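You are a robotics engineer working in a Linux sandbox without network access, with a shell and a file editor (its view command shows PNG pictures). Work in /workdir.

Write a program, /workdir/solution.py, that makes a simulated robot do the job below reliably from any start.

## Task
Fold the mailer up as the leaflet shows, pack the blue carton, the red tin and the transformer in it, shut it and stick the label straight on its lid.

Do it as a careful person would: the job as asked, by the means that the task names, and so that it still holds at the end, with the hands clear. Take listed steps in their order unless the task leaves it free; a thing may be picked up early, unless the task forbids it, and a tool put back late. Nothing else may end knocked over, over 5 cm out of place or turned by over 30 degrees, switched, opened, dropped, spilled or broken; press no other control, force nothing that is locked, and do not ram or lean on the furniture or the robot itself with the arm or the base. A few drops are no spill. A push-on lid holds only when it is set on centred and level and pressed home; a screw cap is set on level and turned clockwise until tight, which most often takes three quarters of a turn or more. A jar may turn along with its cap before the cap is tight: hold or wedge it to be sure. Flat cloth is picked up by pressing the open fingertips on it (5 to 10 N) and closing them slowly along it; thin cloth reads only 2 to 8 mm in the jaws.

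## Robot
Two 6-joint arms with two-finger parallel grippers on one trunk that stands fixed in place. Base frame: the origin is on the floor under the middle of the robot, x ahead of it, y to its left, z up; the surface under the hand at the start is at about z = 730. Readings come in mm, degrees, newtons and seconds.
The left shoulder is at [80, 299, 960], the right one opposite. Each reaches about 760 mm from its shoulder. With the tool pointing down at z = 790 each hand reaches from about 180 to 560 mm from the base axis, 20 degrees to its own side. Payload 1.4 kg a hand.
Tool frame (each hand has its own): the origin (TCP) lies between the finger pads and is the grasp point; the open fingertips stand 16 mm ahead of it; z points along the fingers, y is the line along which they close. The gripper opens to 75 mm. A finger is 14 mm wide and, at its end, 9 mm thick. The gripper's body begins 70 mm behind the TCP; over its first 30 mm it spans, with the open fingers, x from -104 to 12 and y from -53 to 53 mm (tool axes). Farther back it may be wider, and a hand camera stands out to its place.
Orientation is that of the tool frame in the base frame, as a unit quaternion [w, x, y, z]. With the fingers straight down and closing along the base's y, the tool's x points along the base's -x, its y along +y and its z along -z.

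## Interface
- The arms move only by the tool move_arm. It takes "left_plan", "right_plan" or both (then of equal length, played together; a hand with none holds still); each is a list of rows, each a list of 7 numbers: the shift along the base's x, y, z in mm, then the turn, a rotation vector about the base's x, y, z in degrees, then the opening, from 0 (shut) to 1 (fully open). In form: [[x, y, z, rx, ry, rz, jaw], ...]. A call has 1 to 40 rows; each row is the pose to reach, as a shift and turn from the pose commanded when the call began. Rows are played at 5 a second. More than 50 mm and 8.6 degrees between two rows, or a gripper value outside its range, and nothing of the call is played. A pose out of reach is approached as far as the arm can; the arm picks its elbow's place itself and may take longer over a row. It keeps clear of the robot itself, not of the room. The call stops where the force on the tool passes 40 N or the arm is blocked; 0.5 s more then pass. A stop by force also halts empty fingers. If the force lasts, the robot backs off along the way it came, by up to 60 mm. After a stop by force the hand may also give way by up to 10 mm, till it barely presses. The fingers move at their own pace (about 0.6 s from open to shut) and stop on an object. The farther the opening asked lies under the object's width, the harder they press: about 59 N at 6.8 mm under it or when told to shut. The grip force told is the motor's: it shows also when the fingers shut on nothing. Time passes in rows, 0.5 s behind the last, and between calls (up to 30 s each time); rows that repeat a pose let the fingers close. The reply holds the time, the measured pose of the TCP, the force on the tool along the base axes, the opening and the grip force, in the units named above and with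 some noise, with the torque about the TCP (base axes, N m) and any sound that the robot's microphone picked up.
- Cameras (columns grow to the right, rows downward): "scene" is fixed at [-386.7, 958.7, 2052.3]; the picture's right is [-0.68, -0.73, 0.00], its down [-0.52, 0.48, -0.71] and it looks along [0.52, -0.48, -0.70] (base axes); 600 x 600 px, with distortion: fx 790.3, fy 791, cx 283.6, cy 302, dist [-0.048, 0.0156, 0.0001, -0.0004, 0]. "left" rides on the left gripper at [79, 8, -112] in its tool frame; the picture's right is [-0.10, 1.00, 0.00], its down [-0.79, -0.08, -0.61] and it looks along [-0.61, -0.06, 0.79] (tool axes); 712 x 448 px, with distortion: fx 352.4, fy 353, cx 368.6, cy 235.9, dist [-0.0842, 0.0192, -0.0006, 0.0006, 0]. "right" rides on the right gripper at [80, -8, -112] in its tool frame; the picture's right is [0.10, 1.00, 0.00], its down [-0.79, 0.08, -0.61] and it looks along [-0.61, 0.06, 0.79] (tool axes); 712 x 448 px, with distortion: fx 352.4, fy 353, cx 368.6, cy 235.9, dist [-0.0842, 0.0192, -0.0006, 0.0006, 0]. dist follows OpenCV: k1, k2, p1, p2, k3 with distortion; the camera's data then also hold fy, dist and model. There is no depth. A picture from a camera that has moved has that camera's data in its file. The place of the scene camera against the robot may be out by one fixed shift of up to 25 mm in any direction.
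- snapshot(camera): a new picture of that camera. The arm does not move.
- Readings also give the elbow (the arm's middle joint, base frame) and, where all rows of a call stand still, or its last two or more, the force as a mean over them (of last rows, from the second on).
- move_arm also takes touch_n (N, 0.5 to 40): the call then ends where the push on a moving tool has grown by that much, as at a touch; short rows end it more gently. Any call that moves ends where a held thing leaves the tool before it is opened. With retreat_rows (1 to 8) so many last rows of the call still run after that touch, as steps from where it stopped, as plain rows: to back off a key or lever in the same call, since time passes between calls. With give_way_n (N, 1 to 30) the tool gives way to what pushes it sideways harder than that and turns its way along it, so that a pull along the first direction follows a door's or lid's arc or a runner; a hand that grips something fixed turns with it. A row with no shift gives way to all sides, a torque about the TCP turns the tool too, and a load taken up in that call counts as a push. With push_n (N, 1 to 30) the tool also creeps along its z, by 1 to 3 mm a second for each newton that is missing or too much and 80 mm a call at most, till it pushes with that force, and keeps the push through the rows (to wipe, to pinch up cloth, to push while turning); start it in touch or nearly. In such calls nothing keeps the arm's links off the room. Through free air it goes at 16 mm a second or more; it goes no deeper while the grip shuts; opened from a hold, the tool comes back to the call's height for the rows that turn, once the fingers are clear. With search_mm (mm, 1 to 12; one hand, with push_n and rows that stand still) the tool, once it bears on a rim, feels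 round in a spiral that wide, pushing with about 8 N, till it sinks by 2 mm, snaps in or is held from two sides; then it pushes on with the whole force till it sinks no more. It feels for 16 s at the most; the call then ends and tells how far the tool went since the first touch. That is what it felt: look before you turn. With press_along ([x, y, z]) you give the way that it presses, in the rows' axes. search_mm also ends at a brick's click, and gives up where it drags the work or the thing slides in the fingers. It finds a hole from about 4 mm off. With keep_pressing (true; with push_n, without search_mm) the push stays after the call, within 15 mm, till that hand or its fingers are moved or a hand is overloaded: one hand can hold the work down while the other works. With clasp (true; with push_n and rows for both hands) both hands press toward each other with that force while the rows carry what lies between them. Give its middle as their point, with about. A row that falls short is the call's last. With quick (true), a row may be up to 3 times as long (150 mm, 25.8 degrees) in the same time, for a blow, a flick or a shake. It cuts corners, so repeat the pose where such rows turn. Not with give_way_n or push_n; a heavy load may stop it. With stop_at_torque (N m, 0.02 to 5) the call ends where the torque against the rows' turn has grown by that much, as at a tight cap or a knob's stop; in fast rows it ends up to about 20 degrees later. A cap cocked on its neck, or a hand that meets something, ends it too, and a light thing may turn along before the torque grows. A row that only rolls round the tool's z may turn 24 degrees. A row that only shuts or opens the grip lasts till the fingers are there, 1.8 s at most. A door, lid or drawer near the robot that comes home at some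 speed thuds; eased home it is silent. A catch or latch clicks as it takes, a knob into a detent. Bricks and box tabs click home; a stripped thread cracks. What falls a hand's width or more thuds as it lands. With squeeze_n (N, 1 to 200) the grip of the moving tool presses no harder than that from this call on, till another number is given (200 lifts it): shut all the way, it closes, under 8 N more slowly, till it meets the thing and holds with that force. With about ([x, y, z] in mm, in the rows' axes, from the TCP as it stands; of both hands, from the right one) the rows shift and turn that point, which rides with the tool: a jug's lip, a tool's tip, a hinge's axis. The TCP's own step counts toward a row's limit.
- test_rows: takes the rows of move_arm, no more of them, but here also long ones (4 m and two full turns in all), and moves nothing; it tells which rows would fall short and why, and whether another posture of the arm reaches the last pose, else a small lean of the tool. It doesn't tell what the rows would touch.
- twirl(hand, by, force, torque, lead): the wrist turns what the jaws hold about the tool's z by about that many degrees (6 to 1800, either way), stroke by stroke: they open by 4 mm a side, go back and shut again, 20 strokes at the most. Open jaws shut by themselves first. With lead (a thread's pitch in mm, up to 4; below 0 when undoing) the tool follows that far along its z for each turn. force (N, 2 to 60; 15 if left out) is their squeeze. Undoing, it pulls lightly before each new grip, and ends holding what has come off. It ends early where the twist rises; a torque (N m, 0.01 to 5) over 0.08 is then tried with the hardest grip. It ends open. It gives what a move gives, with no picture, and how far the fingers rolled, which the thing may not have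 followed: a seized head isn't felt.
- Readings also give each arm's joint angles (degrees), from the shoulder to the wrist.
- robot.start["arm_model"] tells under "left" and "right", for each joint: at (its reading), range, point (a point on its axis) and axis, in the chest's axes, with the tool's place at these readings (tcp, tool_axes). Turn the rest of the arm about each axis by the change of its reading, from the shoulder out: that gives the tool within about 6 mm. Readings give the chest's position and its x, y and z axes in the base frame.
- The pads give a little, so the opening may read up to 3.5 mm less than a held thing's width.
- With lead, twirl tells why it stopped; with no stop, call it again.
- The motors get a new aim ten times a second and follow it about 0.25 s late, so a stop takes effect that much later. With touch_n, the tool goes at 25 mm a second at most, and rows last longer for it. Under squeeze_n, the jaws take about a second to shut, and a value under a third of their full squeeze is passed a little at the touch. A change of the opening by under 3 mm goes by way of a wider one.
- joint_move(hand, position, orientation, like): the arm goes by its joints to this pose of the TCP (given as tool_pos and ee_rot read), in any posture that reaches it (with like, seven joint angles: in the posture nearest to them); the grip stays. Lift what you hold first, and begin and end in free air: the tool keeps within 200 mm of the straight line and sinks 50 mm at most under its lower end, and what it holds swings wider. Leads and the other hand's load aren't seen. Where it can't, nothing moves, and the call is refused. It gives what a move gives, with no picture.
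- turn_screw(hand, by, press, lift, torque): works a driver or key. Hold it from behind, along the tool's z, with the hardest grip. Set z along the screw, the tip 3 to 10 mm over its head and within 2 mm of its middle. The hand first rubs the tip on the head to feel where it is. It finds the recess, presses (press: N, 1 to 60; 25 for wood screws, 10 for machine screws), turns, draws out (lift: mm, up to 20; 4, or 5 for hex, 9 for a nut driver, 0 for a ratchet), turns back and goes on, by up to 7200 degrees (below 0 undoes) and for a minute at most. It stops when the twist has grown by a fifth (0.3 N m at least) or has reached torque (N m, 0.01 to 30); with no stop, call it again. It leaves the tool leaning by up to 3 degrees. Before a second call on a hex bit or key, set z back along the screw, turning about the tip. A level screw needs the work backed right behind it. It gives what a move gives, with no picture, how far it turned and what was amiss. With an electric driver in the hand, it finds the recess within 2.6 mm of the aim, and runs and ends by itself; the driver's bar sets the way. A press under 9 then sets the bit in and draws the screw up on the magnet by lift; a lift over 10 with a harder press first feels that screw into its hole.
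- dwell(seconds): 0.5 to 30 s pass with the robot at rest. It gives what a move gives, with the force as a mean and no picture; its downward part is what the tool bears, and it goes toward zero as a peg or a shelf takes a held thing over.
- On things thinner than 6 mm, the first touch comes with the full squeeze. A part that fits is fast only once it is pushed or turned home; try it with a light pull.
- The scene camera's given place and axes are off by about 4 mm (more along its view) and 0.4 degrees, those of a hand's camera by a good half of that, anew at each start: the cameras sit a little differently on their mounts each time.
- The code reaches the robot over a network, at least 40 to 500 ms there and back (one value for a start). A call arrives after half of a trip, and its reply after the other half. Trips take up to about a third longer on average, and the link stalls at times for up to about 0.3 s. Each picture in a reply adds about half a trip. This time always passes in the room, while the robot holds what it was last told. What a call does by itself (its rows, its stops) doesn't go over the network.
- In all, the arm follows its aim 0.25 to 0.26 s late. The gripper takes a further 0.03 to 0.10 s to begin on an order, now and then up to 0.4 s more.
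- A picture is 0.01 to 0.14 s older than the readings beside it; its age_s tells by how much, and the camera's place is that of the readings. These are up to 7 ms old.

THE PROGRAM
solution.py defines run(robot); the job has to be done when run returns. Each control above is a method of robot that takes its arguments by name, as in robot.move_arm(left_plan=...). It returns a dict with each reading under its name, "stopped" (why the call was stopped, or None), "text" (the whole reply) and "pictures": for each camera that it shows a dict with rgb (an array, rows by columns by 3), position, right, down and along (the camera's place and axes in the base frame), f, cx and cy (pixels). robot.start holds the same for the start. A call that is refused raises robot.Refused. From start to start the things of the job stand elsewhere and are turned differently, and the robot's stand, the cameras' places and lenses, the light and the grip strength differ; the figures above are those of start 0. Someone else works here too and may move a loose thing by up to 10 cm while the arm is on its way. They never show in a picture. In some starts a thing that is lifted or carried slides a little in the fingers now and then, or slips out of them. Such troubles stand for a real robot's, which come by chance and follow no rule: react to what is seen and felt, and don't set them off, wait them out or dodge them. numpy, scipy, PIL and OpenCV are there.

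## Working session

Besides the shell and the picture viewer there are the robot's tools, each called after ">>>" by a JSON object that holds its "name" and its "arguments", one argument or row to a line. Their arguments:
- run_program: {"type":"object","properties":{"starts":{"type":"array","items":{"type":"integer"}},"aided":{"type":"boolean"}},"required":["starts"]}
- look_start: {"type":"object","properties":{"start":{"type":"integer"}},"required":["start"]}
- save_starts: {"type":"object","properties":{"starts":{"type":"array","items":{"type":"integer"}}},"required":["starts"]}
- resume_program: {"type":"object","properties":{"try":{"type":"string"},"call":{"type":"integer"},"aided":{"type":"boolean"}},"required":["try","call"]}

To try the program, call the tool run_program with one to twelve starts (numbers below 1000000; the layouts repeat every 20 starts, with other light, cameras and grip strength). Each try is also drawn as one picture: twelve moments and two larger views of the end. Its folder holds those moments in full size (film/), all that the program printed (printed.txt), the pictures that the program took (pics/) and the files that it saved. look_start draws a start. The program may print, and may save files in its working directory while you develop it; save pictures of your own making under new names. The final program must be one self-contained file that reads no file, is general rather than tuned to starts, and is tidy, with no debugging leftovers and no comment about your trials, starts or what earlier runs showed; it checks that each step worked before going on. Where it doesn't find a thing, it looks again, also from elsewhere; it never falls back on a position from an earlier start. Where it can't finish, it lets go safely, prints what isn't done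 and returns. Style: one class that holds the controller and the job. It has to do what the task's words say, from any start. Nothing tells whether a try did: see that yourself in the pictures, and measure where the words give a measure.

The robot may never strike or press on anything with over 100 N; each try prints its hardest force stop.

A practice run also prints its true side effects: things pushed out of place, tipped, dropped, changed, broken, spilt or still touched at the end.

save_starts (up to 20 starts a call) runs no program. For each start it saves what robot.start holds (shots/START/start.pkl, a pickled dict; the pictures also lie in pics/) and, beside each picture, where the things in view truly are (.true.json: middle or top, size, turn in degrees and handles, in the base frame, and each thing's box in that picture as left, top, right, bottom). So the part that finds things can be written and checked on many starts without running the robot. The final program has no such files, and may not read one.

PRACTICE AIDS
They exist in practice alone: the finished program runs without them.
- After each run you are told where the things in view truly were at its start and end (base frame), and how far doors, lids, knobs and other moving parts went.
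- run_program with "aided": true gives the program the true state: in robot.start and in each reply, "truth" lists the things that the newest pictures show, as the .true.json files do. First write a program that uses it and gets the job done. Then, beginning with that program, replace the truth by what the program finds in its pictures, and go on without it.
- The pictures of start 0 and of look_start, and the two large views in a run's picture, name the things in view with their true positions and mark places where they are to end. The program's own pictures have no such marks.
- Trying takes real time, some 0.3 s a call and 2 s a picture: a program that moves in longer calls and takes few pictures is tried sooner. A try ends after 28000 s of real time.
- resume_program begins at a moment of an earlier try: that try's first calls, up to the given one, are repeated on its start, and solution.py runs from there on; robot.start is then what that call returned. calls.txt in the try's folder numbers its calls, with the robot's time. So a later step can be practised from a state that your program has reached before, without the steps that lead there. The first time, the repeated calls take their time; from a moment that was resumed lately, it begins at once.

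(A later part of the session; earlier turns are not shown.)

>>> {"name": "resume_program", "arguments": {
  "try": "102_start21",
  "call": 365,
  "aided": true
}}

```text
start 21: the program ran to its end; ended at 778 s after 26 calls; force stops 1, the hardest at 42 N; side effects: none; picture: runs/103_start21/film.png
truly, at the start (base frame, mm): mailer middle [322.0, 124.0, 742.0], turned -91.0 degrees; blue carton middle [523.0, 427.0, 752.0], turned 141.0 degrees; mailer inside top [326.0, 124.0, 744.0], turned -91.0 degrees; red tin middle [412.0, 457.0, 751.0], turned -7.0 degrees; transformer middle [421.0, 387.0, 752.0], turned 139.0 degrees; label middle [486.0, -153.0, 816.0], turned -91.0 degrees; mailer right front ear middle [234.0, 9.0, 742.0], turned to -0.0 degrees (shut 90.0, open 0.0); mailer right outer wall middle [320.0, 1.0, 742.0], turned to 0.0 degrees (shut 90.0, open 0.0); mailer left inner wall middle [324.0, 310.0, 742.0], turned to -0.0 degrees (shut 90.0, open 0.0); mailer right wall top middle [320.0, -31.0, 742.0], turned to -0.0 degrees (shut 90.0, open 0.0); mailer front wall middle [234.0, 125.0, 742.0], turned to 0.0 degrees (shut 90.0, open 0.0); mailer left wall top middle [324.0, 279.0, 742.0], turned to -0.0 degrees (shut 90.0, open 0.0); mailer right inner wall middle [319.0, -63.0, 742.0], turned to -0.0 degrees (shut 90.0, open 0.0); mailer right back ear middle [407.0, 7.0, 742.0], turned to 0.0 degrees (shut 90.0, open 0.0); mailer left outer wall middle [323.0, 246.0, 742.0], turned to 0.0 degrees (shut 90.0, open 0.0); packing board middle [392.0, 123.0, 735.0], turned -91.0 degrees
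truly, at the end (base frame, mm): mailer middle [343.0, 135.0, 742.0], turned -76.0 degrees; blue carton middle [368.0, 159.0, 755.0], turned 103.0 degrees; mailer inside top [347.0, 136.0, 744.0], turned -76.0 degrees; red tin middle [407.0, 438.0, 751.0], turned -9.0 degrees; transformer middle [329.0, 88.0, 755.0], turned -178.0 degrees; label middle [486.0, -153.0, 816.0], turned -91.0 degrees; mailer left lid wing middle [445.0, 269.0, 833.0], turned to -0.9 degrees (shut 90.0, open 0.0); mailer right inner wall middle [373.0, 19.0, 820.0], turned to 3.1 degrees (shut 90.0, open 0.0); mailer right lid wing middle [497.0, 68.0, 833.0], turned to 0.1 degrees (shut 90.0, open 0.0); mailer left back ear middle [389.0, 267.0, 763.0], turned to -6.8 degrees (shut 90.0, open 0.0); mailer right back ear middle [420.0, 55.0, 780.0], turned to 75.0 degrees (shut 90.0, open 0.0); mailer right wall top middle [375.0, 10.0, 790.0], turned to 56.0 degrees (shut 90.0, open 0.0); mailer left outer wall middle [312.0, 254.0, 742.0], turned to -0.0 degrees (shut 90.0, open 0.0); mailer left wall top middle [304.0, 285.0, 743.0], turned to 0.3 degrees (shut 90.0, open 0.0); mailer right outer wall middle [371.0, 27.0, 765.0], turned to 49.7 degrees (shut 90.0, open 0.0); mailer left inner wall middle [296.0, 316.0, 743.0], turned to -0.2 degrees (shut 90.0, open 0.0)
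truly, parts that move: mailer right front ear turns from 90 (shut) to 0 (open) degrees: -0 at the start, -12.7 to 166.7 on the way, 77.1 at the end; mailer right outer wall turns from 90 (shut) to 0 (open) degrees: 0 at the start, 0 to 91.2 on the way, 49.7 at the end; mailer left inner wall turns from 90 (shut) to 0 (open) degrees: -0 at the start, -1.6 to 0.1 on the way, -0.2 at the end; mailer right wall top turns from 90 (shut) to 0 (open) degrees: -0 at the start, -0 to 98.3 on the way, 56 at the end; mailer front wall turns from 90 (shut) to 0 (open) degrees: 0 at the start, 0 to 142.4 on the way, 70.9 at the end; mailer left wall top turns from 90 (shut) to 0 (open) degrees: -0 at the start, -0 to 1.7 on the way, 0.3 at the end; mailer right inner wall turns from 90 (shut) to 0 (open) degrees: -0 at the start, -0 to 15.1 on the way, 3.1 at the end; mailer right back ear turns from 90 (shut) to 0 (open) degrees: 0 at the start, -0.3 to 164 on the way, 75 at the end
```

View /workdir/runs/103_start21/film.png

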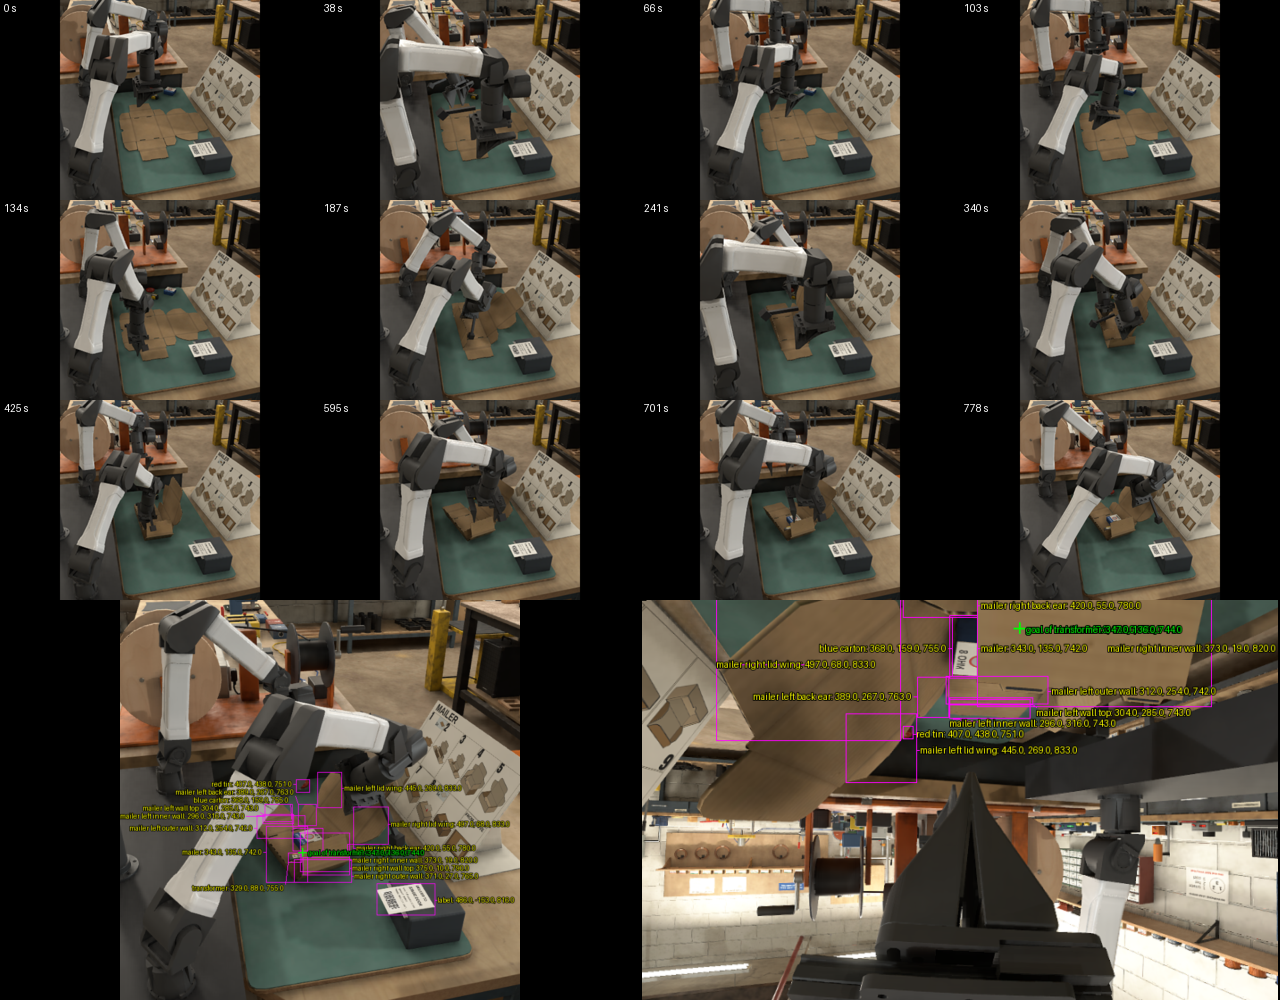

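```bash
cd /workdir; ls runs/103_start21; diff <(cut -d' ' -f1-4 runs/103_start21/calls.txt | head -365) <(cut -d' ' -f1-4 runs/102_start21/calls.txt | head -365) | head -8; sed -n '/== step 1/,/== step 5/p' runs/102_start21/log.txt | grep -v "look l\|look r" | cut -c1-150 | sed -n '1,200p' | tail -62
```

```text
calls.txt
film
film.png
log.txt
pics
printed.txt
solution.py
views
3,365c3,365
< 3 5.6 s snapshot
< 4 6.9 s dwell
< 5 7.1 s snapshot
< 6 9.9 s move_arm
< 7 10.1 s snapshot
< 8 11.4 s dwell
< 9 11.5 s snapshot
#132 raise_back:9 M(334,125,744) y0 t1 B=120 eBL=0.9 l e(1,1,-0) F(0,-0,3) w1.4
#133 raise_back:11 M(329,125,743) y2 t0 B=133 lid=0 oL=-1.1 tL=1 l e(1,1,0) F(4,-0,5) w13.1
#134 raise_back:12 M(329,125,743) y3 t0 B=134 oL=-0.2
#135 raise_back:13 M(324,126,742) y5 t0 B=71 eBL=-1.3 l e(1,1,-0) F(-3,-2,1) w30.4
#136 locate:3 eFR=-1.1 l e(0,-1,0) F(-2,-1,-1) w74.9 r e(1,1,1) F(2,1,1) w75.2
  unsteady locate:5 3
  located [316.6 127.5   5.3] err [-0.2  0.7 -0.3] n 358 front 85 back 70 lid 1
== step 3 the right ears call 145 clock 260 real 387
#146 hold_down:8 l e(3,-1,-1) F(-0,1,24) w0.0
#147 fold_ear:15 r e(-0,0,-3) F(1,-0,1) w69.7
#148 fold_ear:17 B=65.4 eBR=159 r e(-3,2,-1) F(-1,-3,1) w0.2
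#149 fold_ear:21 eBR=91 r e(2,1,2) F(-1,0,-1) w0.2
#150 secure_ear:5 r e(1,0,-0) F(-3,-1,-1) w74.8
  support 0.85 against {'right back ear': 5}
#154 leave_floor:2 l e(-1,-1,2) F(-1,-1,-2) w0.0
#155 slide_out:5 F=87.1 eFR=-3.9 r e(-0,0,-1) F(1,2,3) w2.3
#156 slide_out:8 M(357,125,744) y0 t1 F=88.1 r e(1,-0,-1) F(1,1,1) w2.3
#157 slide_out:9 M(357,125,742) y0 t0 F=84.8 eFR=-1 r e(-1,-0,1) F(2,3,-1) w16.5
#158 locate:3 l e(0,-0,1) F(-1,-1,-1) w74.7 r e(1,-1,2) F(1,-0,0) w74.5
  located [349.6 127.4   0.5] err [-0.2  1.6 -0.1] n 353 front 85 back 65 lid 2
== step 4 the right wall call 165 clock 303 real 440
#166 hold_down:8 l e(2,-1,0) F(-1,1,27) w0.0
#167 fold_ear:15 r e(3,1,1) F(-2,-2,3) w34.5
#168 fold_ear:17 M(358,125,742) y0 t0 eFR=165 r e(6,0,0) F(0,-1,1) w0.0
#169 fold_ear:21 F=82.5 eFR=94.9 r e(0,-1,2) F(1,2,-2) w0.0
#170 secure_ear:5 r e(-1,-1,1) F(-1,-1,-0) w75.0
  support 0.63 against {'right front ear': 5}
#174 crease_side:15 r e(0,0,-1) F(-0,-0,2) w0.0
#175 feel_board:2 r e(1,-2,-2) F(-1,-0,1) w0.0
#176 feel_board:4 r e(2,-0,-1) F(-1,-1,1) w0.0
#177 feel_board:4 r e(2,0,-2) F(-1,-0,7) w0.0
#178 crease_side:17 oR=6.8 tR=6.9 iR=6.3 r e(1,-2,1) F(1,-4,-1) w0.0
#179 crease_side:21 oR=0.1 tR=0.9 iR=1 r e(1,-0,-2) F(-3,-2,5) w0.0
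#180 crease_side:22 oR=8.1 tR=46.3 iR=15.1 r e(-0,1,-1) F(1,-2,2) w0.0
#181 crease_side:23 oR=0.9 tR=21.8 iR=3 r e(2,1,1) F(2,1,-1) w0.0
#182 raise_side:7 r e(1,0,-1) F(-1,-2,2) w0.0
#183 raise_side:8 oR=87 tR=42.1 iR=10.2 r e(1,1,-2) F(0,0,3) w18.1
  support 0.97 against {'right outer': 10, 'right top': 20, 'right inner': 5}
#190 square_walls:7 l e(0,0,-1) F(0,1,2) w0.0
#191 square_walls:8 F=88.5 l e(2,1,1) F(-2,1,-1) w0.0
#192 square_walls:9 F=85 l e(-1,-3,2) F(-2,-1,-1) w0.0
#193 square_walls:10 l e(1,-0,2) F(-1,1,-1) w51.7
#194 square_walls:12 M(356,125,742) y2 t0 oR=90.4 tR=38.9 l e(2,-0,1) F(2,1,0) w1.4
#195 fold_right_side:5 M(354,126,743) y1 t0 tR=73 iR=12.9 r e(4,2,1) F(1,-1,3) w54.2
#196 latch_side:2 M(355,126,742) y1 t0 F=86.6 eFR=92.7 tR=98.8 iR=55.9 r e(1,-2,-2) F(-2,-3,3) w36.5
#197 latch_side:7 M(355,127,742) y1 t0 eFR=90 eBL=-0.3 eBR=90 tR=67.9 iR=112 r e(0,-2,-8) F(-1,-2,14) w12.8
#198 latch_side:9 tR=74.1 iR=106 r e(0,-1,-7) F(-3,-3,12) w13.8
   ! #199 heard: click, click
#199 latch_side:11 tR=79.7 iR=101 r e(-2,-0,-6) F(-2,-1,14) w14.9
#200 latch_side:14 M(355,130,743) y-1 t0 eBL=1.9 r e(1,-3,-1) F(-0,-1,1) w26.0
#201 latch_side:16 B=88 r e(0,0,2) F(1,1,-1) w51.6
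#202 fold_right_side:7 M(355,130,742) y-1 t0 l e(-0,-0,-2) F(-3,-2,1) w30.2
#203 locate:3 l e(1,-1,-0) F(-1,-0,-0) w74.5 r e(0,0,0) F(2,1,0) w75.2
  located [347.7 130.6  -0.5] err [-0.1 -0.2 -0. ] n 359 front 87 back 88 lid 0
  support 0.87 against {'right outer': 55, 'right top': 60, 'right inner': 45}
#210 seat_side:7 r e(1,-1,-2) F(0,0,2) w0.0
#211 seat_side:8 r e(1,-1,-3) F(-0,-1,0) w0.0
#212 seat_side:8 r e(1,-1,-1) F(0,0,0) w0.0
#213 seat_side:8 r e(2,-1,-0) F(-0,2,1) w0.0
#214 seat_side:9 tR=93.6 iR=86.8 r e(5,2,2) F(-2,-1,27) w0.0
#215 seat_side:10 oR=89.5 tR=92.5 r e(-0,1,2) F(0,-0,-2) w0.0
== step 5 the left wall call 216 clock 420 real 642
```

```bash
cd /workdir; ls; wc -l src/*.py; cat dev/mk.sh; cat dev/x_all.py; cat dev/wrap.py
```

```text
__pycache__
dev
pics
runs
shots
solution.py
src
start0
   85 src/a_head.py
  401 src/b_core.py
  402 src/c_vision.py
  470 src/d_fold.py
  279 src/e_pack.py
 1637 total
#!/bin/bash
# mk.sh [experiment files]: builds solution.py from src/ (+ dev wrapper when files are given)
cd /workdir; cat src/[a-e]_*.py > dev/packer.py
if [ $# -gt 0 ]; then cat dev/packer.py dev/wrap.py "$@" > solution.py; else cp dev/packer.py solution.py; fi; python3 -m py_compile solution.py
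def main(robot):
    Dev(robot).work()

# ======== development wrapper
import pickle, os, sys, time, traceback
np.set_printoptions(precision=1, suppress=True, linewidth=170)
SHORT = {'front wall':'F','back wall':'B','lid':'lid','tuck flap':'flap','left lid wing':'wL','right lid wing':'wR',
 'left front ear':'eFL','right front ear':'eFR','left back ear':'eBL','right back ear':'eBR',
 'left outer wall':'oL','left wall top':'tL','left inner wall':'iL','right outer wall':'oR','right wall top':'tR','right inner wall':'iR'}
SHORT = {'mailer '+k:v for k,v in SHORT.items()}
class Count:
    def __init__(s, r): s.r = r; s.n = 0; s.start = r.start; s.Refused = r.Refused; s.T={}; s.now={}; s.note(r.start)
    def note(s,r):
        s.now={t['name']:t for t in r.get('truth',[])}; s.T.update(s.now)
    def __getattr__(s, k):
        f = getattr(s.r, k)
        def g(**kw):
            s.n += 1
            r = f(**kw); s.note(r)
            if k != 'snapshot':
                extra = [l for l in r['text'].split('\n') if l and not l.startswith(('clock', 'left_', 'right_', 'chest', 'left joints', 'right joints', 'stops so far')) and 'stops so far' not in l]
                if extra: log('   ! #%d' % s.n, ' | '.join(extra).replace('hand out of reach, approached as far as the arm can','SHORT').replace('; the commanded pose is now the measured one','')[:220])
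            return r
        return g
LOG=[None]
def log(*a):
    if LOG[0] is None: LOG[0]=open('log.txt','w')
    print(*a,file=LOG[0],flush=True)
def caller():
    f=sys._getframe(2)
    while f.f_code.co_name in('go','both','reach','move','settle','<lambda>','wait','look','<listcomp>','travel','peek'): f=f.f_back
    return '%s:%d'%(f.f_code.co_name,f.f_lineno-f.f_code.co_firstlineno)
class Dev(Packer):
    def __init__(s,robot,path=None):
        c=Count(robot)
        if path: c.start={**c.start,'pictures':{h:{'rgb':np.ones((9,9,3))+np.arange(9)[:,None,None]} for h in HANDS}}
        super().__init__(c); s.seen={}; s.offs=np.zeros(3); s.lastm=None; s.k=0
        if path:
            s.__dict__.update(pickle.load(open(path,'rb'))); s.robot.n=s.ncalls; s.robot.T={**s.T,**s.robot.T}
            s.goal={h:g and Waypoint(*g) for h,g in s.goal.items()}
    def save(s):
        s.wait(.5); s.ncalls=s.robot.n; s.T=s.robot.T; s.clock=s.state['clock']
        D={k:v for k,v in s.__dict__.items() if k not in('robot','state','marks')}; D['goal']={h:g and tuple(g) for h,g in s.goal.items()}
        pickle.dump(D,open('step%d.pkl'%s.k,'wb'))
    def true_box(s):
        m=s.robot.T.get('mailer'); return np.array([*m['centre'][:2],m['yaw']+90.])+s.offs if m else None
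    def status(s,tag,hands=()):
        T=s.robot.now; t='#%d %s'%(s.robot.n,tag)
        if 'mailer' in T:
            m=(*np.array(T['mailer']['centre']).astype(int).tolist(),T['mailer']['yaw']+90,T['mailer']['tilt'])
            if m!=s.lastm: t+=' M(%d,%d,%d) y%g t%g'%m
            s.lastm=m
        for k,v in SHORT.items():
            if k in T and abs(T[k]['now']-s.seen.get(v,0))>=.9: s.seen[v]=T[k]['now']; t+=' %s=%.3g'%(v,T[k]['now'])
        for k in (*GOODS,'label'):
            if k in T:
                c=(*np.array(T[k]['centre']).astype(int).tolist(),T[k]['yaw'],T[k]['tilt'])
                if k in s.seen and np.abs(np.subtract(c,s.seen[k])).max()>1: t+=' %s(%d,%d,%d y%d t%d)'%(k[:4],*c)
                s.seen[k]=c
        for h in hands:
            g=s.goal[h]; p,R=s.pose(h); e=(g.pos+16*g.rot[:,2]-p-16*R[:,2])@s.turn(z=s.box[2]) if g else np.zeros(3)
            t+=' %s e(%.0f,%.0f,%.0f) F(%.0f,%.0f,%.0f) w%.1f'%(h[0],*e,*s.state[h+'_wrist_force'],s.width(h))
        log(t)
    def move(s,paths,**o):
        c=caller()
        try: super().move(paths,**o)
        finally:
            if c[:5]!='study': s.status(c,paths)
    def wait(s,seconds):
        c=caller(); super().wait(seconds)
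        if seconds>.5: s.status(c)
    def look(s,cam):
        c=caller(); n=s.robot.n; v=super().look(cam)
        if s.robot.n>n+3: log('  unsteady',c,(s.robot.n-n+1)//2)
        if c[:5]!='study' or getattr(s,'keep_all',0):
            D={k:x for k,x in v.items() if k not in('redness','warmth','card','blue','red','yellow','grey','white')}; D['rgb']=np.clip(v['rgb'],0,255).astype(np.uint8)
            D.update(truth=s.robot.now,T=dict(s.robot.T),box=s.box,folds=dict(s.folds),offs=s.offs,caller=c,home=s.home)
            os.makedirs('views',exist_ok=True); pickle.dump(D,open('views/%03d_%s.pkl'%(s.robot.n,cam),'wb'))
            s.status('look '+cam)
        return v
    def fit_arms(s,views):
        r=super().fit_arms(views)
        if len(views)>12: log('  fit',len(views),r,s.error['left'][18:],s.error['right'][18:])
        return r
    def calibrate(s):
        super().calibrate(); t=s.true_box()
        if t is not None: s.offs=s.box-t; log('  calibrated',s.box,'offs',s.offs)
    def fit_mailer(s,views,box,loose):
        b,f,n=super().fit_mailer(views,box,loose); t=s.true_box()
        log('  located',b,'err',None if t is None else b-t,'n',n,' '.join('%s %.0f'%(k,f[k]) for k in loose))
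        return b,f,n
    def support(s,views,folds,rather_than):
        v=super().support(views,folds,rather_than); log('  support %.2f against'%v,rather_than); return v
    def fit_thing(s,views,parts,pose,*a,**k):
        x,q=super().fit_thing(views,parts,pose,*a,**k); name=next((n for n,g in GOODS.items() if g.parts is parts),'label'); t=s.robot.T.get(name)
        log('  fit',name[:4],s.local(x[:3]),x[3:],'q %.2f'%q,*(('err',x[:3]-t['centre']-[*s.offs[:2],0],'%.0f'%((x[3]-t['yaw']+45)%90-45)) if t else ()))
        return x,q
    def see_bench(s,v): super().see_bench(v); log('  bench',s.bench,'abs %.0f'%(s.bench+s.home[1]-s.offs[1]))
    def best(s,ch,f,enough=4.):
        ch=list(ch); r,c=Packer.best(ch,f,enough); who=sys._getframe(1).f_code.co_name; i=[x is c for x in ch].index(True)
        if who=='pick': log('  grasp h%d p%d%s r%.0f #%d'%((np.degrees(np.arctan2(c[0][1,0],c[0][0,0]))+s.goods[sys._getframe(1).f_locals['name']][3]+180)%360-180,c[1],' roll'*(c[4]>1),r,i))
        elif r<enough or who=='travel' and i>0: log('  %s #%d r%.0f'%(who,i,r))
        return r,c
    def work(s,last=99):
        steps=s.steps()
        while s.k<min(last,len(steps)):
            log('== step',s.k,steps[s.k][0],'call',s.robot.n,'clock %.0f'%s.state['clock'],'real %.0f'%(time.time()-T0))
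            steps[s.k][1](); s.k+=1; s.save()
        if s.k==len(steps): s.both(lambda h:[s.parked(h)]); log('DONE clock',s.state['clock'])
T0=time.time()
def run(robot):
    try: main(robot)
    except Exception as e:
        log('FAILED',repr(e),' < '.join('%s:%d'%(f.name,f.lineno) for f in traceback.extract_tb(e.__traceback__)[::-1][:6]))
        if not isinstance(e,Packer.Failed): log(traceback.format_exc()[-600:])
        for c in('scene',*HANDS): robot.snapshot(camera=c)
    log('real %.0f s'%(time.time()-T0))
```

```bash
cd /workdir; cat src/a_head.py src/b_core.py
```

```text
"""Folds a roll-end mailer, packs three goods in it, shuts it and sticks the label on its lid.

Lengths are in mm, angles in degrees, forces in N. The mailer's frame has its origin under the middle
of the floor panel, x toward the lid and y to the left. A fold angle is 0 where the card lies flat.
"""
import re
from collections import namedtuple
from itertools import product

import cv2
import numpy as np
from scipy.optimize import least_squares
from scipy.spatial.transform import Rotation

Waypoint = namedtuple("Waypoint", "pos rot jaw push", defaults=[np.zeros(3)])
Panel = namedtuple("Panel", "parent pivot axis outline")
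Part = namedtuple("Part", "colour layer corners")
Good = namedtuple("Good", "parts half_size slot pitches offset")
Grasp = namedtuple("Grasp", "turn pitch width jaw height")

HANDS = ("left", "right")
SIDE = {"left": 1, "right": -1}
OTHER = {"left": "right", "right": "left"}
JOINTS = [0, 1, 3, 4, 5, 6]
STIFFNESS = np.array([290, 300, 320, 16, 15.5, 9])
DOWN = np.diag([-1.0, 1.0, -1.0])
WIDE = 75.0
TIP = 16.0
FINGERTIPS = np.array([[5.3, -39.5, 15.2], [5.3, 39.5, 15.2]])
# Spheres (x, y, z, radius) in the tool's frame: one finger, counted from its pad, and the rest of the hand.
FINGER = np.array([(3, 4, 12, 4), (-3, 4, 12, 4), (1, 6, -6, 6), (-16, 6, -6, 6), (-3, 9, -30, 9), (-40, 9, -32, 9),
                   (-70, 11, -52, 11), (-90, 16, -56, 9)])
HAND = np.array([*product((-84, -46, -8), (-33, 0, 33), [-86], [25]), (-44, 0, -125, 34), (-44, 0, -166, 34),
                 (50, 0, -112, 12), (88, 0, -127, 20)])
WRIST = np.array([-44, 0, -166])

BOARD_Z = 741.0
CARD = 2.6
NEAREST = 340.0
EAR = [(62, 90), (115.5, 90), (113.5, 120), (99.5, 146), (66, 146), (62, 142)]
WING = [(119, 82), (226.2, 82), (208.1, 131.8), (168, 131.8), (151.3, 122.6), (137.3, 112.6), (128.2, 103.9), (122, 94)]
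PANELS = {
    "floor": Panel(None, None, None, [(-59, -93), (59, -93), (59, 93), (-59, 93)]),
    "front": Panel("floor", (-59, 0), (0, 1, 0), [(-117.5, -90), (-59, -90), (-59, 90), (-117.5, 90)]),
    "back": Panel("floor", (59, 0), (0, -1, 0), [(59, -90), (117.5, -90), (117.5, 90), (59, 90)]),
    "lid": Panel("back", (117.5, 0), (0, -1, 0), [(117.5, -82), (232, -82), (232, 82), (117.5, 82)]),
    "flap": Panel("lid", (232, 0), (0, -1, 0), [
        (232, -78), (265, -78), (274, -75), (281, -69), (284, -60), (284, 60), (281, 69), (274, 75), (265, 78), (232, 78)]),
    **{f"{hand} {name}": Panel(parent.format(hand), (0, side * outline[0][1]), (side, 0, 0), np.multiply(outline, [1, side]))
       for hand, side in SIDE.items() for name, parent, outline in (
           ("front ear", "front", np.multiply(EAR, [-1, 1])),
           ("back ear", "back", EAR),
           ("wing", "lid", WING),
           ("outer", "floor", [(-60.5, 93), (60.5, 93), (60.5, 151.5), (-60.5, 151.5)]),
           ("top", "{} outer", [(-56.7, 151.5), (56.7, 151.5), (56.4, 158.5), (-56.4, 158.5)]),
           ("inner", "{} top", [(-56.4, 158.5), (56.4, 158.5), (53.7, 215.6), (-53.7, 215.6)]))}}

# For each ear: the jaws' opening at first, and the tool's pitch, lean and yaw at -8, 40, 90 and 150 degrees of its sweep.
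EAR_SWEEP = {
    "right back ear": (70, ((20, -60, 68), (2, -60, 60), (-19, -50, 82), (-24, -48, 90))),
    "right front ear": (34, ((-16, -48, 86), (-18, -52, 90), (-3, -52, 80), (5, -52, 76))),
    "left back ear": (50, ((12, 21, 84), (15, 27, 86), (-10, 32, 82), (-30, 35, 70))),
    "left front ear": (34, ((-17, 32, 76), (-20, 33, 82), (-10, 35, 86), (1, 36, 87)))}

# Boxes with a margin around the flat mailer: the board, the table, the label feeder and the leaning leaflet.
FURNITURE = [((-500, -400, -50), (290, 400, -3)), ((-500, -400, -50), (600, 400, -12)), ((140, -341, 0), (272, -209, 80)),
             *(((295 + 0.7 * z, -335, -11), (560, 150, z + 20)) for z in range(0, 241, 30))]
# The bench on the left and what stands on it, with y counted from its edge.
BENCH = [((-500, -2, 83), (330, 500, 128)), ((-500, 21, -50), (330, 500, 90)), ((-400, 54, 0), (310, 500, 150)),
         ((-400, 99, 0), (310, 500, 450))]
SHELF = (-500, -900, 780), (178, 900, 885)

# Each good: its looks, half its size, its place in the mailer, the tool's pitches there, and how far behind its middle it is held.
GOODS = {
    "blue carton": Good([Part("blue", 0, list(product((-28, 28), (-28, 28), (-11, 11)))),
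                         Part("grey", 1, list(product((-27, 27), (-27, 11), [11])))], (28, 28, 11), (24, 33), (36, 45), 8),
    "red tin": Good([Part("red", 0, [(25 * np.cos(a), 25 * np.sin(a), z) for a in np.arange(0, 6.28, 0.26) for z in (4, 10)])],
                    (25, 25, 10), (28, -35), (41, 47), 0),
    "transformer": Good([Part("yellow", 0, list(product((-13, 13), (8, 16.5), (-8, 8)))),
                         Part("yellow", 0, list(product((-13, 13), (-16.5, -8), (-8, 8)))),
                         Part("grey", 0, list(product((-22, 22), (-8, 8), (-11, 11))))], (22, 17, 11), (-20, -28), (17, 21), 0)}
GRIP = np.array([0, 0, 13.0])
LABEL = [Part("white", 0, list(product((-45, 45), (-35, 35), [0])))]
LABEL_AT = (2, -18)


class Packer:
    """The controller of both arms and the job."""

    class Failed(Exception):
        """A step of the job could not be done."""

    def __init__(self, robot):
        self.robot = robot
        self.state = robot.start
        self.chest = np.array(robot.start["chest position"], float)
        self.model = {h: self.read_model(robot.start["arm_model"][h]) for h in HANDS}
        self.error = {h: np.zeros(21) for h in HANDS}
        self.command = {h: self.read_pose(h) for h in HANDS}
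        self.jaw = dict.fromkeys(HANDS, WIDE)
        self.goal = dict.fromkeys(HANDS)
        self.drifted = False
        self.clicked = False
        self.balance = {h: self.white_balance(robot.start["pictures"][h]["rgb"]) for h in HANDS} | {"scene": np.ones(3)}
        self.goods = {}
        self.marks = self.outline_marks()
        self.box = np.zeros(3)
        self.home = np.zeros(3)
        self.bench = 374.0
        self.folds = dict.fromkeys(PANELS, 0.0)

    # ---- geometry

    @staticmethod
    def sin(angle):
        return np.sin(np.radians(angle))

    @staticmethod
    def cos(angle):
        return np.cos(np.radians(angle))

    @staticmethod
    def unit(v):
        v = np.asarray(v, float)
        return v / (np.linalg.norm(v, axis=-1, keepdims=True) + 1e-12)

    @staticmethod
    def about(axis, radians):
        x, y, z = axis
        k = np.array([[0, -z, y], [z, 0, -x], [-y, x, 0]])
        return np.eye(3) + np.sin(radians) * k + (1 - np.cos(radians)) * k @ k

    def turn(self, x=0.0, y=0.0, z=0.0):
        return self.about(self.unit([x, y, z]), np.radians(np.linalg.norm([x, y, z])))

    @staticmethod
    def turn_between(a, b):
        """The rotation vector that takes orientation a to b."""
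        return Rotation.from_matrix(b @ a.T).as_rotvec(degrees=True)

    def tilt(self, pitch, lean, yaw):
        """The tool pointing down, turned by yaw, then its rear end leant toward +y and pitched toward +x."""
        return self.turn(y=pitch) @ self.turn(x=-lean) @ self.turn(z=yaw) @ DOWN

    def blend(self, start, end, share):
        return self.turn(*(np.clip(share, 0, 1) * self.turn_between(start, end))) @ start

    # ---- the mailer's shape

    def frames(self, folds):
        """Each panel's turn and shift in the mailer's frame."""
        frames = {"floor": (np.eye(3), np.zeros(3))}
        for name, panel in PANELS.items():
            if panel.parent:
                rot, shift = frames[panel.parent]
                fold = self.about(panel.axis, np.radians(folds.get(name, 0)))
                pivot = np.array([*panel.pivot, CARD / 2])
                frames[name] = rot @ fold, rot @ (pivot - fold @ pivot) + shift
        return frames

    def on(self, panel, folds, point, lying="floor"):
        """Where a point of the flat blank is at these folds, with one panel lying on the board."""
        frames = self.frames(folds)
        (rot, shift), (base, origin) = frames[panel], frames[lying]
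        return (rot @ point + shift - origin) @ base

    def normal(self, panel, folds):
        """The direction in which a panel folds on."""
        return self.frames(folds)[panel][0][:, 2]

    def placed(self, points, box=None):
        """Points of the mailer's frame in the room."""
        x, y, yaw = self.box if box is None else box
        return np.asarray(points, float) @ self.turn(z=yaw).T + [x, y, BOARD_Z]

    def local(self, points):
        """Points of the room in the mailer's frame."""
        return (points - self.placed([0, 0, 0])) @ self.turn(z=self.box[2])

    # ---- the arms' kinematics

    def read_model(self, model):
        return dict(
            at=np.radians(model["at"])[JOINTS], range=np.radians(model["range"])[JOINTS],
            point=np.array(model["point"])[JOINTS] + self.chest,
            axis=self.unit(np.array(model["axis"])[JOINTS]), tcp=np.array(model["tcp"]) + self.chest,
            axes=Rotation.from_matrix(np.array(model["tool_axes"]).T).as_matrix())

    def read_pose(self, hand):
        w, x, y, z = self.state[hand + "_ee_rot"]
        return np.array(self.state[hand + "_tool_pos"], float), Rotation.from_quat([x, y, z, w]).as_matrix()

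    def chain(self, hand, q):
        """The tool's pose and each joint's point and axis at these angles."""
        model = self.model[hand]
        rot, shift, points, axes = np.eye(3), np.zeros(3), [], []
        for point, axis, angle in zip(model["point"], model["axis"], q - model["at"]):
            point, axis = rot @ point + shift, rot @ axis
            step = self.about(axis, angle)
            rot, shift = step @ rot, step @ (shift - point) + point
            points.append(point)
            axes.append(axis)
        return rot @ model["tcp"] + shift, rot @ model["axes"], np.array(points), np.array(axes)

    def limits(self, hand, margin):
        return self.model[hand]["range"] + np.radians([margin, -margin])

    def solve(self, hand, pos, rot, q, offset=0.0, margin=0.0):
        """Joint angles for a pose, searched from q, and what is left of the error."""
        limits = self.limits(hand, margin)
        for _ in range(60):
            p, r, points, axes = self.chain(hand, q + offset)
            miss = np.r_[pos - p, np.radians(self.turn_between(r, rot)) * 200]
            if np.linalg.norm(miss) < 0.03:
                break
            jac = np.vstack([np.cross(axes, p - points).T, 200 * axes.T])
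            free = ~(((q <= limits[:, 0]) & (jac.T @ miss < 0)) | ((q >= limits[:, 1]) & (jac.T @ miss > 0)))
            jac = jac * free
            step = np.linalg.solve(jac.T @ jac + 25 * np.eye(6), jac.T @ miss)
            q = np.clip(q + step * 0.3 / max(0.3, np.abs(step).max()), limits[:, 0], limits[:, 1])
        return q, np.linalg.norm(miss)

    def joints(self, hand):
        q = np.radians(self.state[hand + "_joint angles"])[JOINTS]
        return self.solve(hand, *self.read_pose(hand), q)[0]

    def true_pose(self, hand, q, error=None):
        """Where the tool really is at these joint readings.

        The error holds the joints' offsets, the shift and lean of the arm's base, the shift and turn
        of the camera on its mount, and the shift of the fingertips."""
        error = self.error[hand] if error is None else error
        pos, rot = self.chain(hand, q + np.radians(error[:6]))[:2]
        base, lean = self.model[hand]["point"][0], self.turn(*error[9:12])
        return lean @ (pos + rot @ error[18:21] - base) + base + error[6:9], lean @ rot

    def true_joints(self, hand, pos, rot, q):
        """The joint readings at which the tool really has this pose, and the miss."""
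        error = self.error[hand]
        base, lean = self.model[hand]["point"][0], self.turn(*error[9:12])
        pos = lean.T @ (pos - rot @ error[18:21] - base - error[6:9]) + base
        return self.solve(hand, pos, lean.T @ rot, q, np.radians(error[:6]), margin=1.5)

    def pose(self, hand):
        return self.true_pose(hand, self.joints(hand))

    def aim(self, hand):
        """The true pose that the hand is now commanded to."""
        return self.true_pose(hand, self.solve(hand, *self.command[hand], self.joints(hand))[0])

    def fingertip(self, hand, on_tool=(0, 0, TIP)):
        """Where a point of the tool is, in the mailer's frame."""
        pos, rot = self.pose(hand)
        return self.local(pos + rot @ on_tool)

    def posture(self, hand, pos, rot):
        """The joint readings for a pose and how far they stay from their ends; below zero where it is out of reach."""
        q, miss = self.true_joints(hand, pos, rot, self.model[hand]["at"])
        limits = self.model[hand]["range"]
        return q, np.degrees(np.r_[q - limits[:, 0], limits[:, 1] - q, q[2] - np.radians(21)]).min() if miss < 0.5 else -5 - miss

    def width(self, hand):
        return self.state[hand + "_width"]

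    # ---- motion

    def at(self, point, rot, jaw=0.0, on_tool=(0, 0, TIP), push=(0, 0, 0)):
        """The waypoint that puts a point of the tool at a point of the mailer's frame, pushing as told."""
        yaw = self.turn(z=self.box[2])
        return Waypoint(self.placed(point) - yaw @ rot @ on_tool, yaw @ rot, jaw, yaw @ push)

    @staticmethod
    def moved(waypoint, shift=(0, 0, 0), back=0.0):
        """The waypoint shifted in the room and drawn back along the fingers."""
        return waypoint._replace(pos=waypoint.pos + shift - back * waypoint.rot[:, 2])

    def go(self, hand, path, **options):
        self.move({hand: path}, **options)

    def both(self, path_of, **options):
        self.move({hand: path_of(hand) for hand in HANDS}, **options)

    def move(self, paths, step=35.0, hold=0, **options):
        """Takes one hand or both through lists of waypoints, and then holds still for some rows."""
        last = {h: self.goal[h] or Waypoint(*self.aim(h), self.jaw[h]) for h in paths}
        joints = {h: self.joints(h) for h in paths}
        rows = []
        for k in range(max(map(len, paths.values()))):
            goal = {h: Waypoint(*path[min(k, len(path) - 1)]) for h, path in paths.items()}
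            swings = {h: self.swing(h, last[h], goal[h], joints[h]) for h in paths}
            count = int(np.ceil(max(max(
                np.linalg.norm(goal[h].pos - last[h].pos) / step, swings[h][0] / 7,
                np.linalg.norm(goal[h].push - last[h].push) / 4, 0.5) for h in paths)))
            for share in np.arange(1, count + 1) / count:
                row = {}
                for h in paths:
                    pos = last[h].pos + share * (goal[h].pos - last[h].pos)
                    push = last[h].push + share * (goal[h].push - last[h].push)
                    joints[h], miss = self.true_joints(h, pos, swings[h][1](share), joints[h])
                    if miss > 40:
                        raise self.Failed(f"the {h} hand cannot reach {np.round(pos)}")
                    row[h] = Waypoint(*self.chain(h, self.braced(h, joints[h], push))[:2], goal[h].jaw)
                rows.append(row)
            last = goal
        self.goal.update(last)
        self.play(rows + rows[-1:] * hold, **options)

    def swing(self, hand, start, goal, q):
        """How far the tool turns between two waypoints, and its orientation on the way.

        A wide turn follows the joints, so that the wrist takes the way round that it can."""
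        turn = np.linalg.norm(self.turn_between(start.rot, goal.rot))
        if turn < 60:
            return turn, lambda share: self.blend(start.rot, goal.rot, share)
        end = self.posture(hand, goal.pos, goal.rot)[0]

        def between(share):
            return self.true_pose(hand, q + share * (end - q))[1] if share < 1 else goal.rot

        return 10 * max(np.linalg.norm(self.turn_between(between(k / 10), between((k + 1) / 10)))
                        for k in range(10)), between

    def braced(self, hand, q, push):
        """The joint command under which the soft joints stay at q while the fingertips push."""
        pos, rot, points, axes = self.chain(hand, q)
        q = q + np.cross(axes, pos + TIP * rot[:, 2] - points) @ push / 1000 / STIFFNESS
        return np.clip(q, *self.limits(hand, 1.0).T)

    def spaced(self, rows):
        """The rows, with more between them where a step would be longer than the robot takes."""
        last, spaced = {h: Waypoint(*self.command[h], 0) for h in HANDS}, []
        for row in rows:
            count = int(max(max(np.linalg.norm(w.pos - last[h].pos) / 48,
                                np.linalg.norm(self.turn_between(last[h].rot, w.rot)) / 8.4) for h, w in row.items())) + 1
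            spaced += [{h: Waypoint(last[h].pos + share * (w.pos - last[h].pos), self.blend(last[h].rot, w.rot, share), w.jaw)
                        for h, w in row.items()} for share in np.arange(1, count + 1) / count]
            last.update(row)
        return spaced

    def play(self, rows, **options):
        """Plays rows of commanded poses, and goes on where card leaving the jaws, a slight shortfall or one jolt cuts a call."""
        cuts = 0
        while rows:
            rows = self.spaced(rows)
            part = rows[:40]
            self.state = self.robot.move_arm(**options, **{
                h + "_plan": [[float(v) for v in (*(row[h].pos - self.command[h][0]),
                                                  *self.turn_between(self.command[h][1], row[h].rot), row[h].jaw / WIDE)]
                              for row in part] for h in part[0]})
            text, stopped = self.state["text"], self.state["stopped"]
            self.clicked |= "click" in text
            short = re.search(r"short by ([\d.]+) mm", text)
            if not stopped and not short:
                for h, last in part[-1].items():
                    self.command[h], self.jaw[h] = last[:2], last.jaw
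                rows = rows[40:]
                continue
            named = re.search(r"row (\d+)", text)
            cut = min(int(named[1]), len(part)) - 1 if named else len(part) - 1
            for h, last in part[cut].items():
                self.command[h], self.jaw[h] = last[:2], last.jaw
            reset = [h for h in HANDS if stopped or f"{h} hand out of reach" in text]
            rows = [{**{h: Waypoint(*self.command[h], self.jaw[h]) for h in reset}, **row} for row in rows[cut:]]
            self.command.update({h: self.read_pose(h) for h in reset})
            harmless = "left the tool" in stopped if stopped else float(short[1]) < 15
            self.drifted, cuts = True, cuts + (1 if harmless else 5)
            if cuts > 8 or not (harmless or stopped):
                self.goal = dict.fromkeys(HANDS)
                raise self.Failed(stopped or "a pose was out of reach")
            rows = rows[1:] if short else rows

    def wait(self, seconds):
        self.state = self.robot.dwell(seconds=seconds)
        self.clicked |= "click" in self.state["text"]

    def resync(self):
        """After a stop, tells the robot anew which poses its free hands are commanded to."""
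        for hand in HANDS * self.drifted:
            pos, rot = self.command[hand]
            try:
                self.state = self.robot.joint_move(
                    hand=hand, position=pos.tolist(), orientation=np.roll(Rotation.from_matrix(rot).as_quat(), 1).tolist(),
                    like=self.state[hand + "_joint angles"])
            except self.robot.Refused:
                return
        self.drifted = False

    def settle(self, hand, goal, tolerance=0.6, tries=3):
        """Goes to a waypoint in free air, takes out what the soft joints leave of the way, and tells how much."""
        self.go(hand, [goal], hold=1)
        for _ in range(tries):
            now, aim = self.pose(hand), self.aim(hand)
            if np.linalg.norm(goal.pos - now[0]) < tolerance:
                break
            self.go(hand, [(aim[0] + 0.8 * (goal.pos - now[0]), aim[1], goal.jaw)], hold=1)
        return self.aim(hand)[0] - goal.pos

    def here(self, hand, jaw=None):
        return Waypoint(*self.pose(hand), self.jaw[hand] if jaw is None else jaw)

    def parked(self, hand):
        return Waypoint(np.array([270.0, SIDE[hand] * 330 + 30, 1000.0]), DOWN, self.jaw[hand])

    def via(self, hand, rot, jaw=0.0):
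        """The way to a new orientation: a wide turn is made upright and well beside the mailer."""
        def upright(r):
            return self.about(self.unit(np.cross(r[:, 2], [0, 0, -1])), np.arccos(np.clip(-r[2, 2], -1, 1))) @ r

        now, then = upright(self.aim(hand)[1]), upright(rot)
        if np.linalg.norm(self.turn_between(now, then)) < 50:
            return []
        beside = self.placed([0, SIDE[hand] * 245, 165])
        return [Waypoint(beside, now, jaw), Waypoint(beside, then, jaw)]

    def reach(self, hand, path, **options):
        self.go(hand, self.via(hand, path[0].rot, path[0].jaw) + path, **options)

    # ---- keeping clear

    def obstacles(self, but=None):
        """The furniture, the mailer's panels and the goods as boxes: orientations, middles and half sizes."""
        boxes = [(self.turn(z=self.home[2]), self.placed(np.add(low, high) / 2, self.home), np.subtract(high, low) / 2)
                 for low, high in FURNITURE]
        edge = [self.home[0], self.home[1] + self.bench, BOARD_Z]
        boxes += [(np.eye(3), np.mean(ends, 0), np.ptp(ends, 0) / 2) for ends in (SHELF, *np.add(BENCH, edge))]
        for name, (rot, shift) in self.frames(self.folds).items():
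            low, high = np.min(PANELS[name].outline, 0), np.max(PANELS[name].outline, 0)
            boxes.append((self.turn(z=self.box[2]) @ rot, self.placed(rot @ [*(low + high) / 2, CARD / 2] + shift),
                          [*(high - low) / 2, 0 if name == "floor" else CARD]))
        boxes += [(self.attitude(pose), pose[:3], GOODS[name].half_size) for name, pose in self.goods.items() if name != but]
        return [np.array(column) for column in zip(*boxes)]

    @staticmethod
    def gap(spheres, boxes):
        rots, middles, halves = boxes
        out = np.abs(np.einsum("sbi,bij->sbj", spheres[:, None, :3] - middles, rots)) - halves
        return np.min(np.linalg.norm(np.maximum(out, 0), axis=2) + np.minimum(out.max(2), 0) - spheres[:, 3:])

    def room(self, hand, waypoint, boxes, load=0.0):
        """The least of the hand's distance to the boxes and of what its joints have left."""
        pos, rot, jaw = waypoint[:3]
        own = np.vstack([*((FINGER + [0, jaw / 2, 0, 0]) * [1, side, 1, 1] for side in (1, -1)), HAND, [*GRIP, load]])
        room = self.gap(np.c_[own[:, :3] @ rot.T + pos, own[:, 3]], boxes)
        if room < -8:
            return room - 50
        q, slack = self.posture(hand, pos, rot)
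        tcp, axes, points, _ = self.chain(hand, q + np.radians(self.error[hand][:6]))
        motor = pos + rot @ WRIST + np.outer([1.2, 2], points[4] - tcp - axes @ WRIST)
        return min(room, self.gap(np.c_[motor, [36, 36]], boxes), slack + 1)

    @staticmethod
    def best(choices, room_of, enough=4.0):
        """The first choice with enough room, or else the roomiest."""
        tried = []
        for choice in choices:
            tried.append((room_of(choice), choice))
            if tried[-1][0] >= enough:
                break
        return max(tried, key=lambda pair: pair[0])

    def travel(self, hand, goal, holding=None, **options):
        """Goes to a waypoint by the first of a few ways that is clear: straight, round the mailer's side, or over the top."""
        start, boxes = Waypoint(*self.aim(hand), goal.jaw), self.obstacles(holding)

        def aside(waypoint):
            x, y, z = self.local(waypoint.pos)
            return waypoint._replace(pos=self.placed([x, SIDE[hand] * max(SIDE[hand] * y, 250), max(z, 120)]))

        def above(waypoint, z):
            return self.moved(waypoint, [0, 0, max(0, BOARD_Z + z - waypoint.pos[2])])

        def room_of(way):
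            rooms = [99]
            for a, b in zip([start] + way, way):
                turn, between = self.swing(hand, a, b, self.posture(hand, a.pos, a.rot)[0])
                count = int(max(np.linalg.norm(b.pos - a.pos) / 30, turn / 12)) + 1
                rooms += [self.room(hand, (a.pos + k / count * (b.pos - a.pos), between(k / count), goal.jaw), boxes, 34)
                          for k in range(1, count + 1)]
            return min(rooms[:-1])

        middle = Waypoint((start.pos + goal.pos) / 2, self.blend(start.rot, goal.rot, 0.5), goal.jaw)
        ways = [[], [aside(middle)], [aside(start)], [aside(goal)], [aside(start), aside(goal)],
                *([above(start, z), above(goal, z)] for z in (170, 220, 280))]
        way = self.best(ways, lambda way: room_of(way + [goal]))[1]
        self.go(hand, [corner for corner in way for _ in range(3)] + [goal], **options)
```

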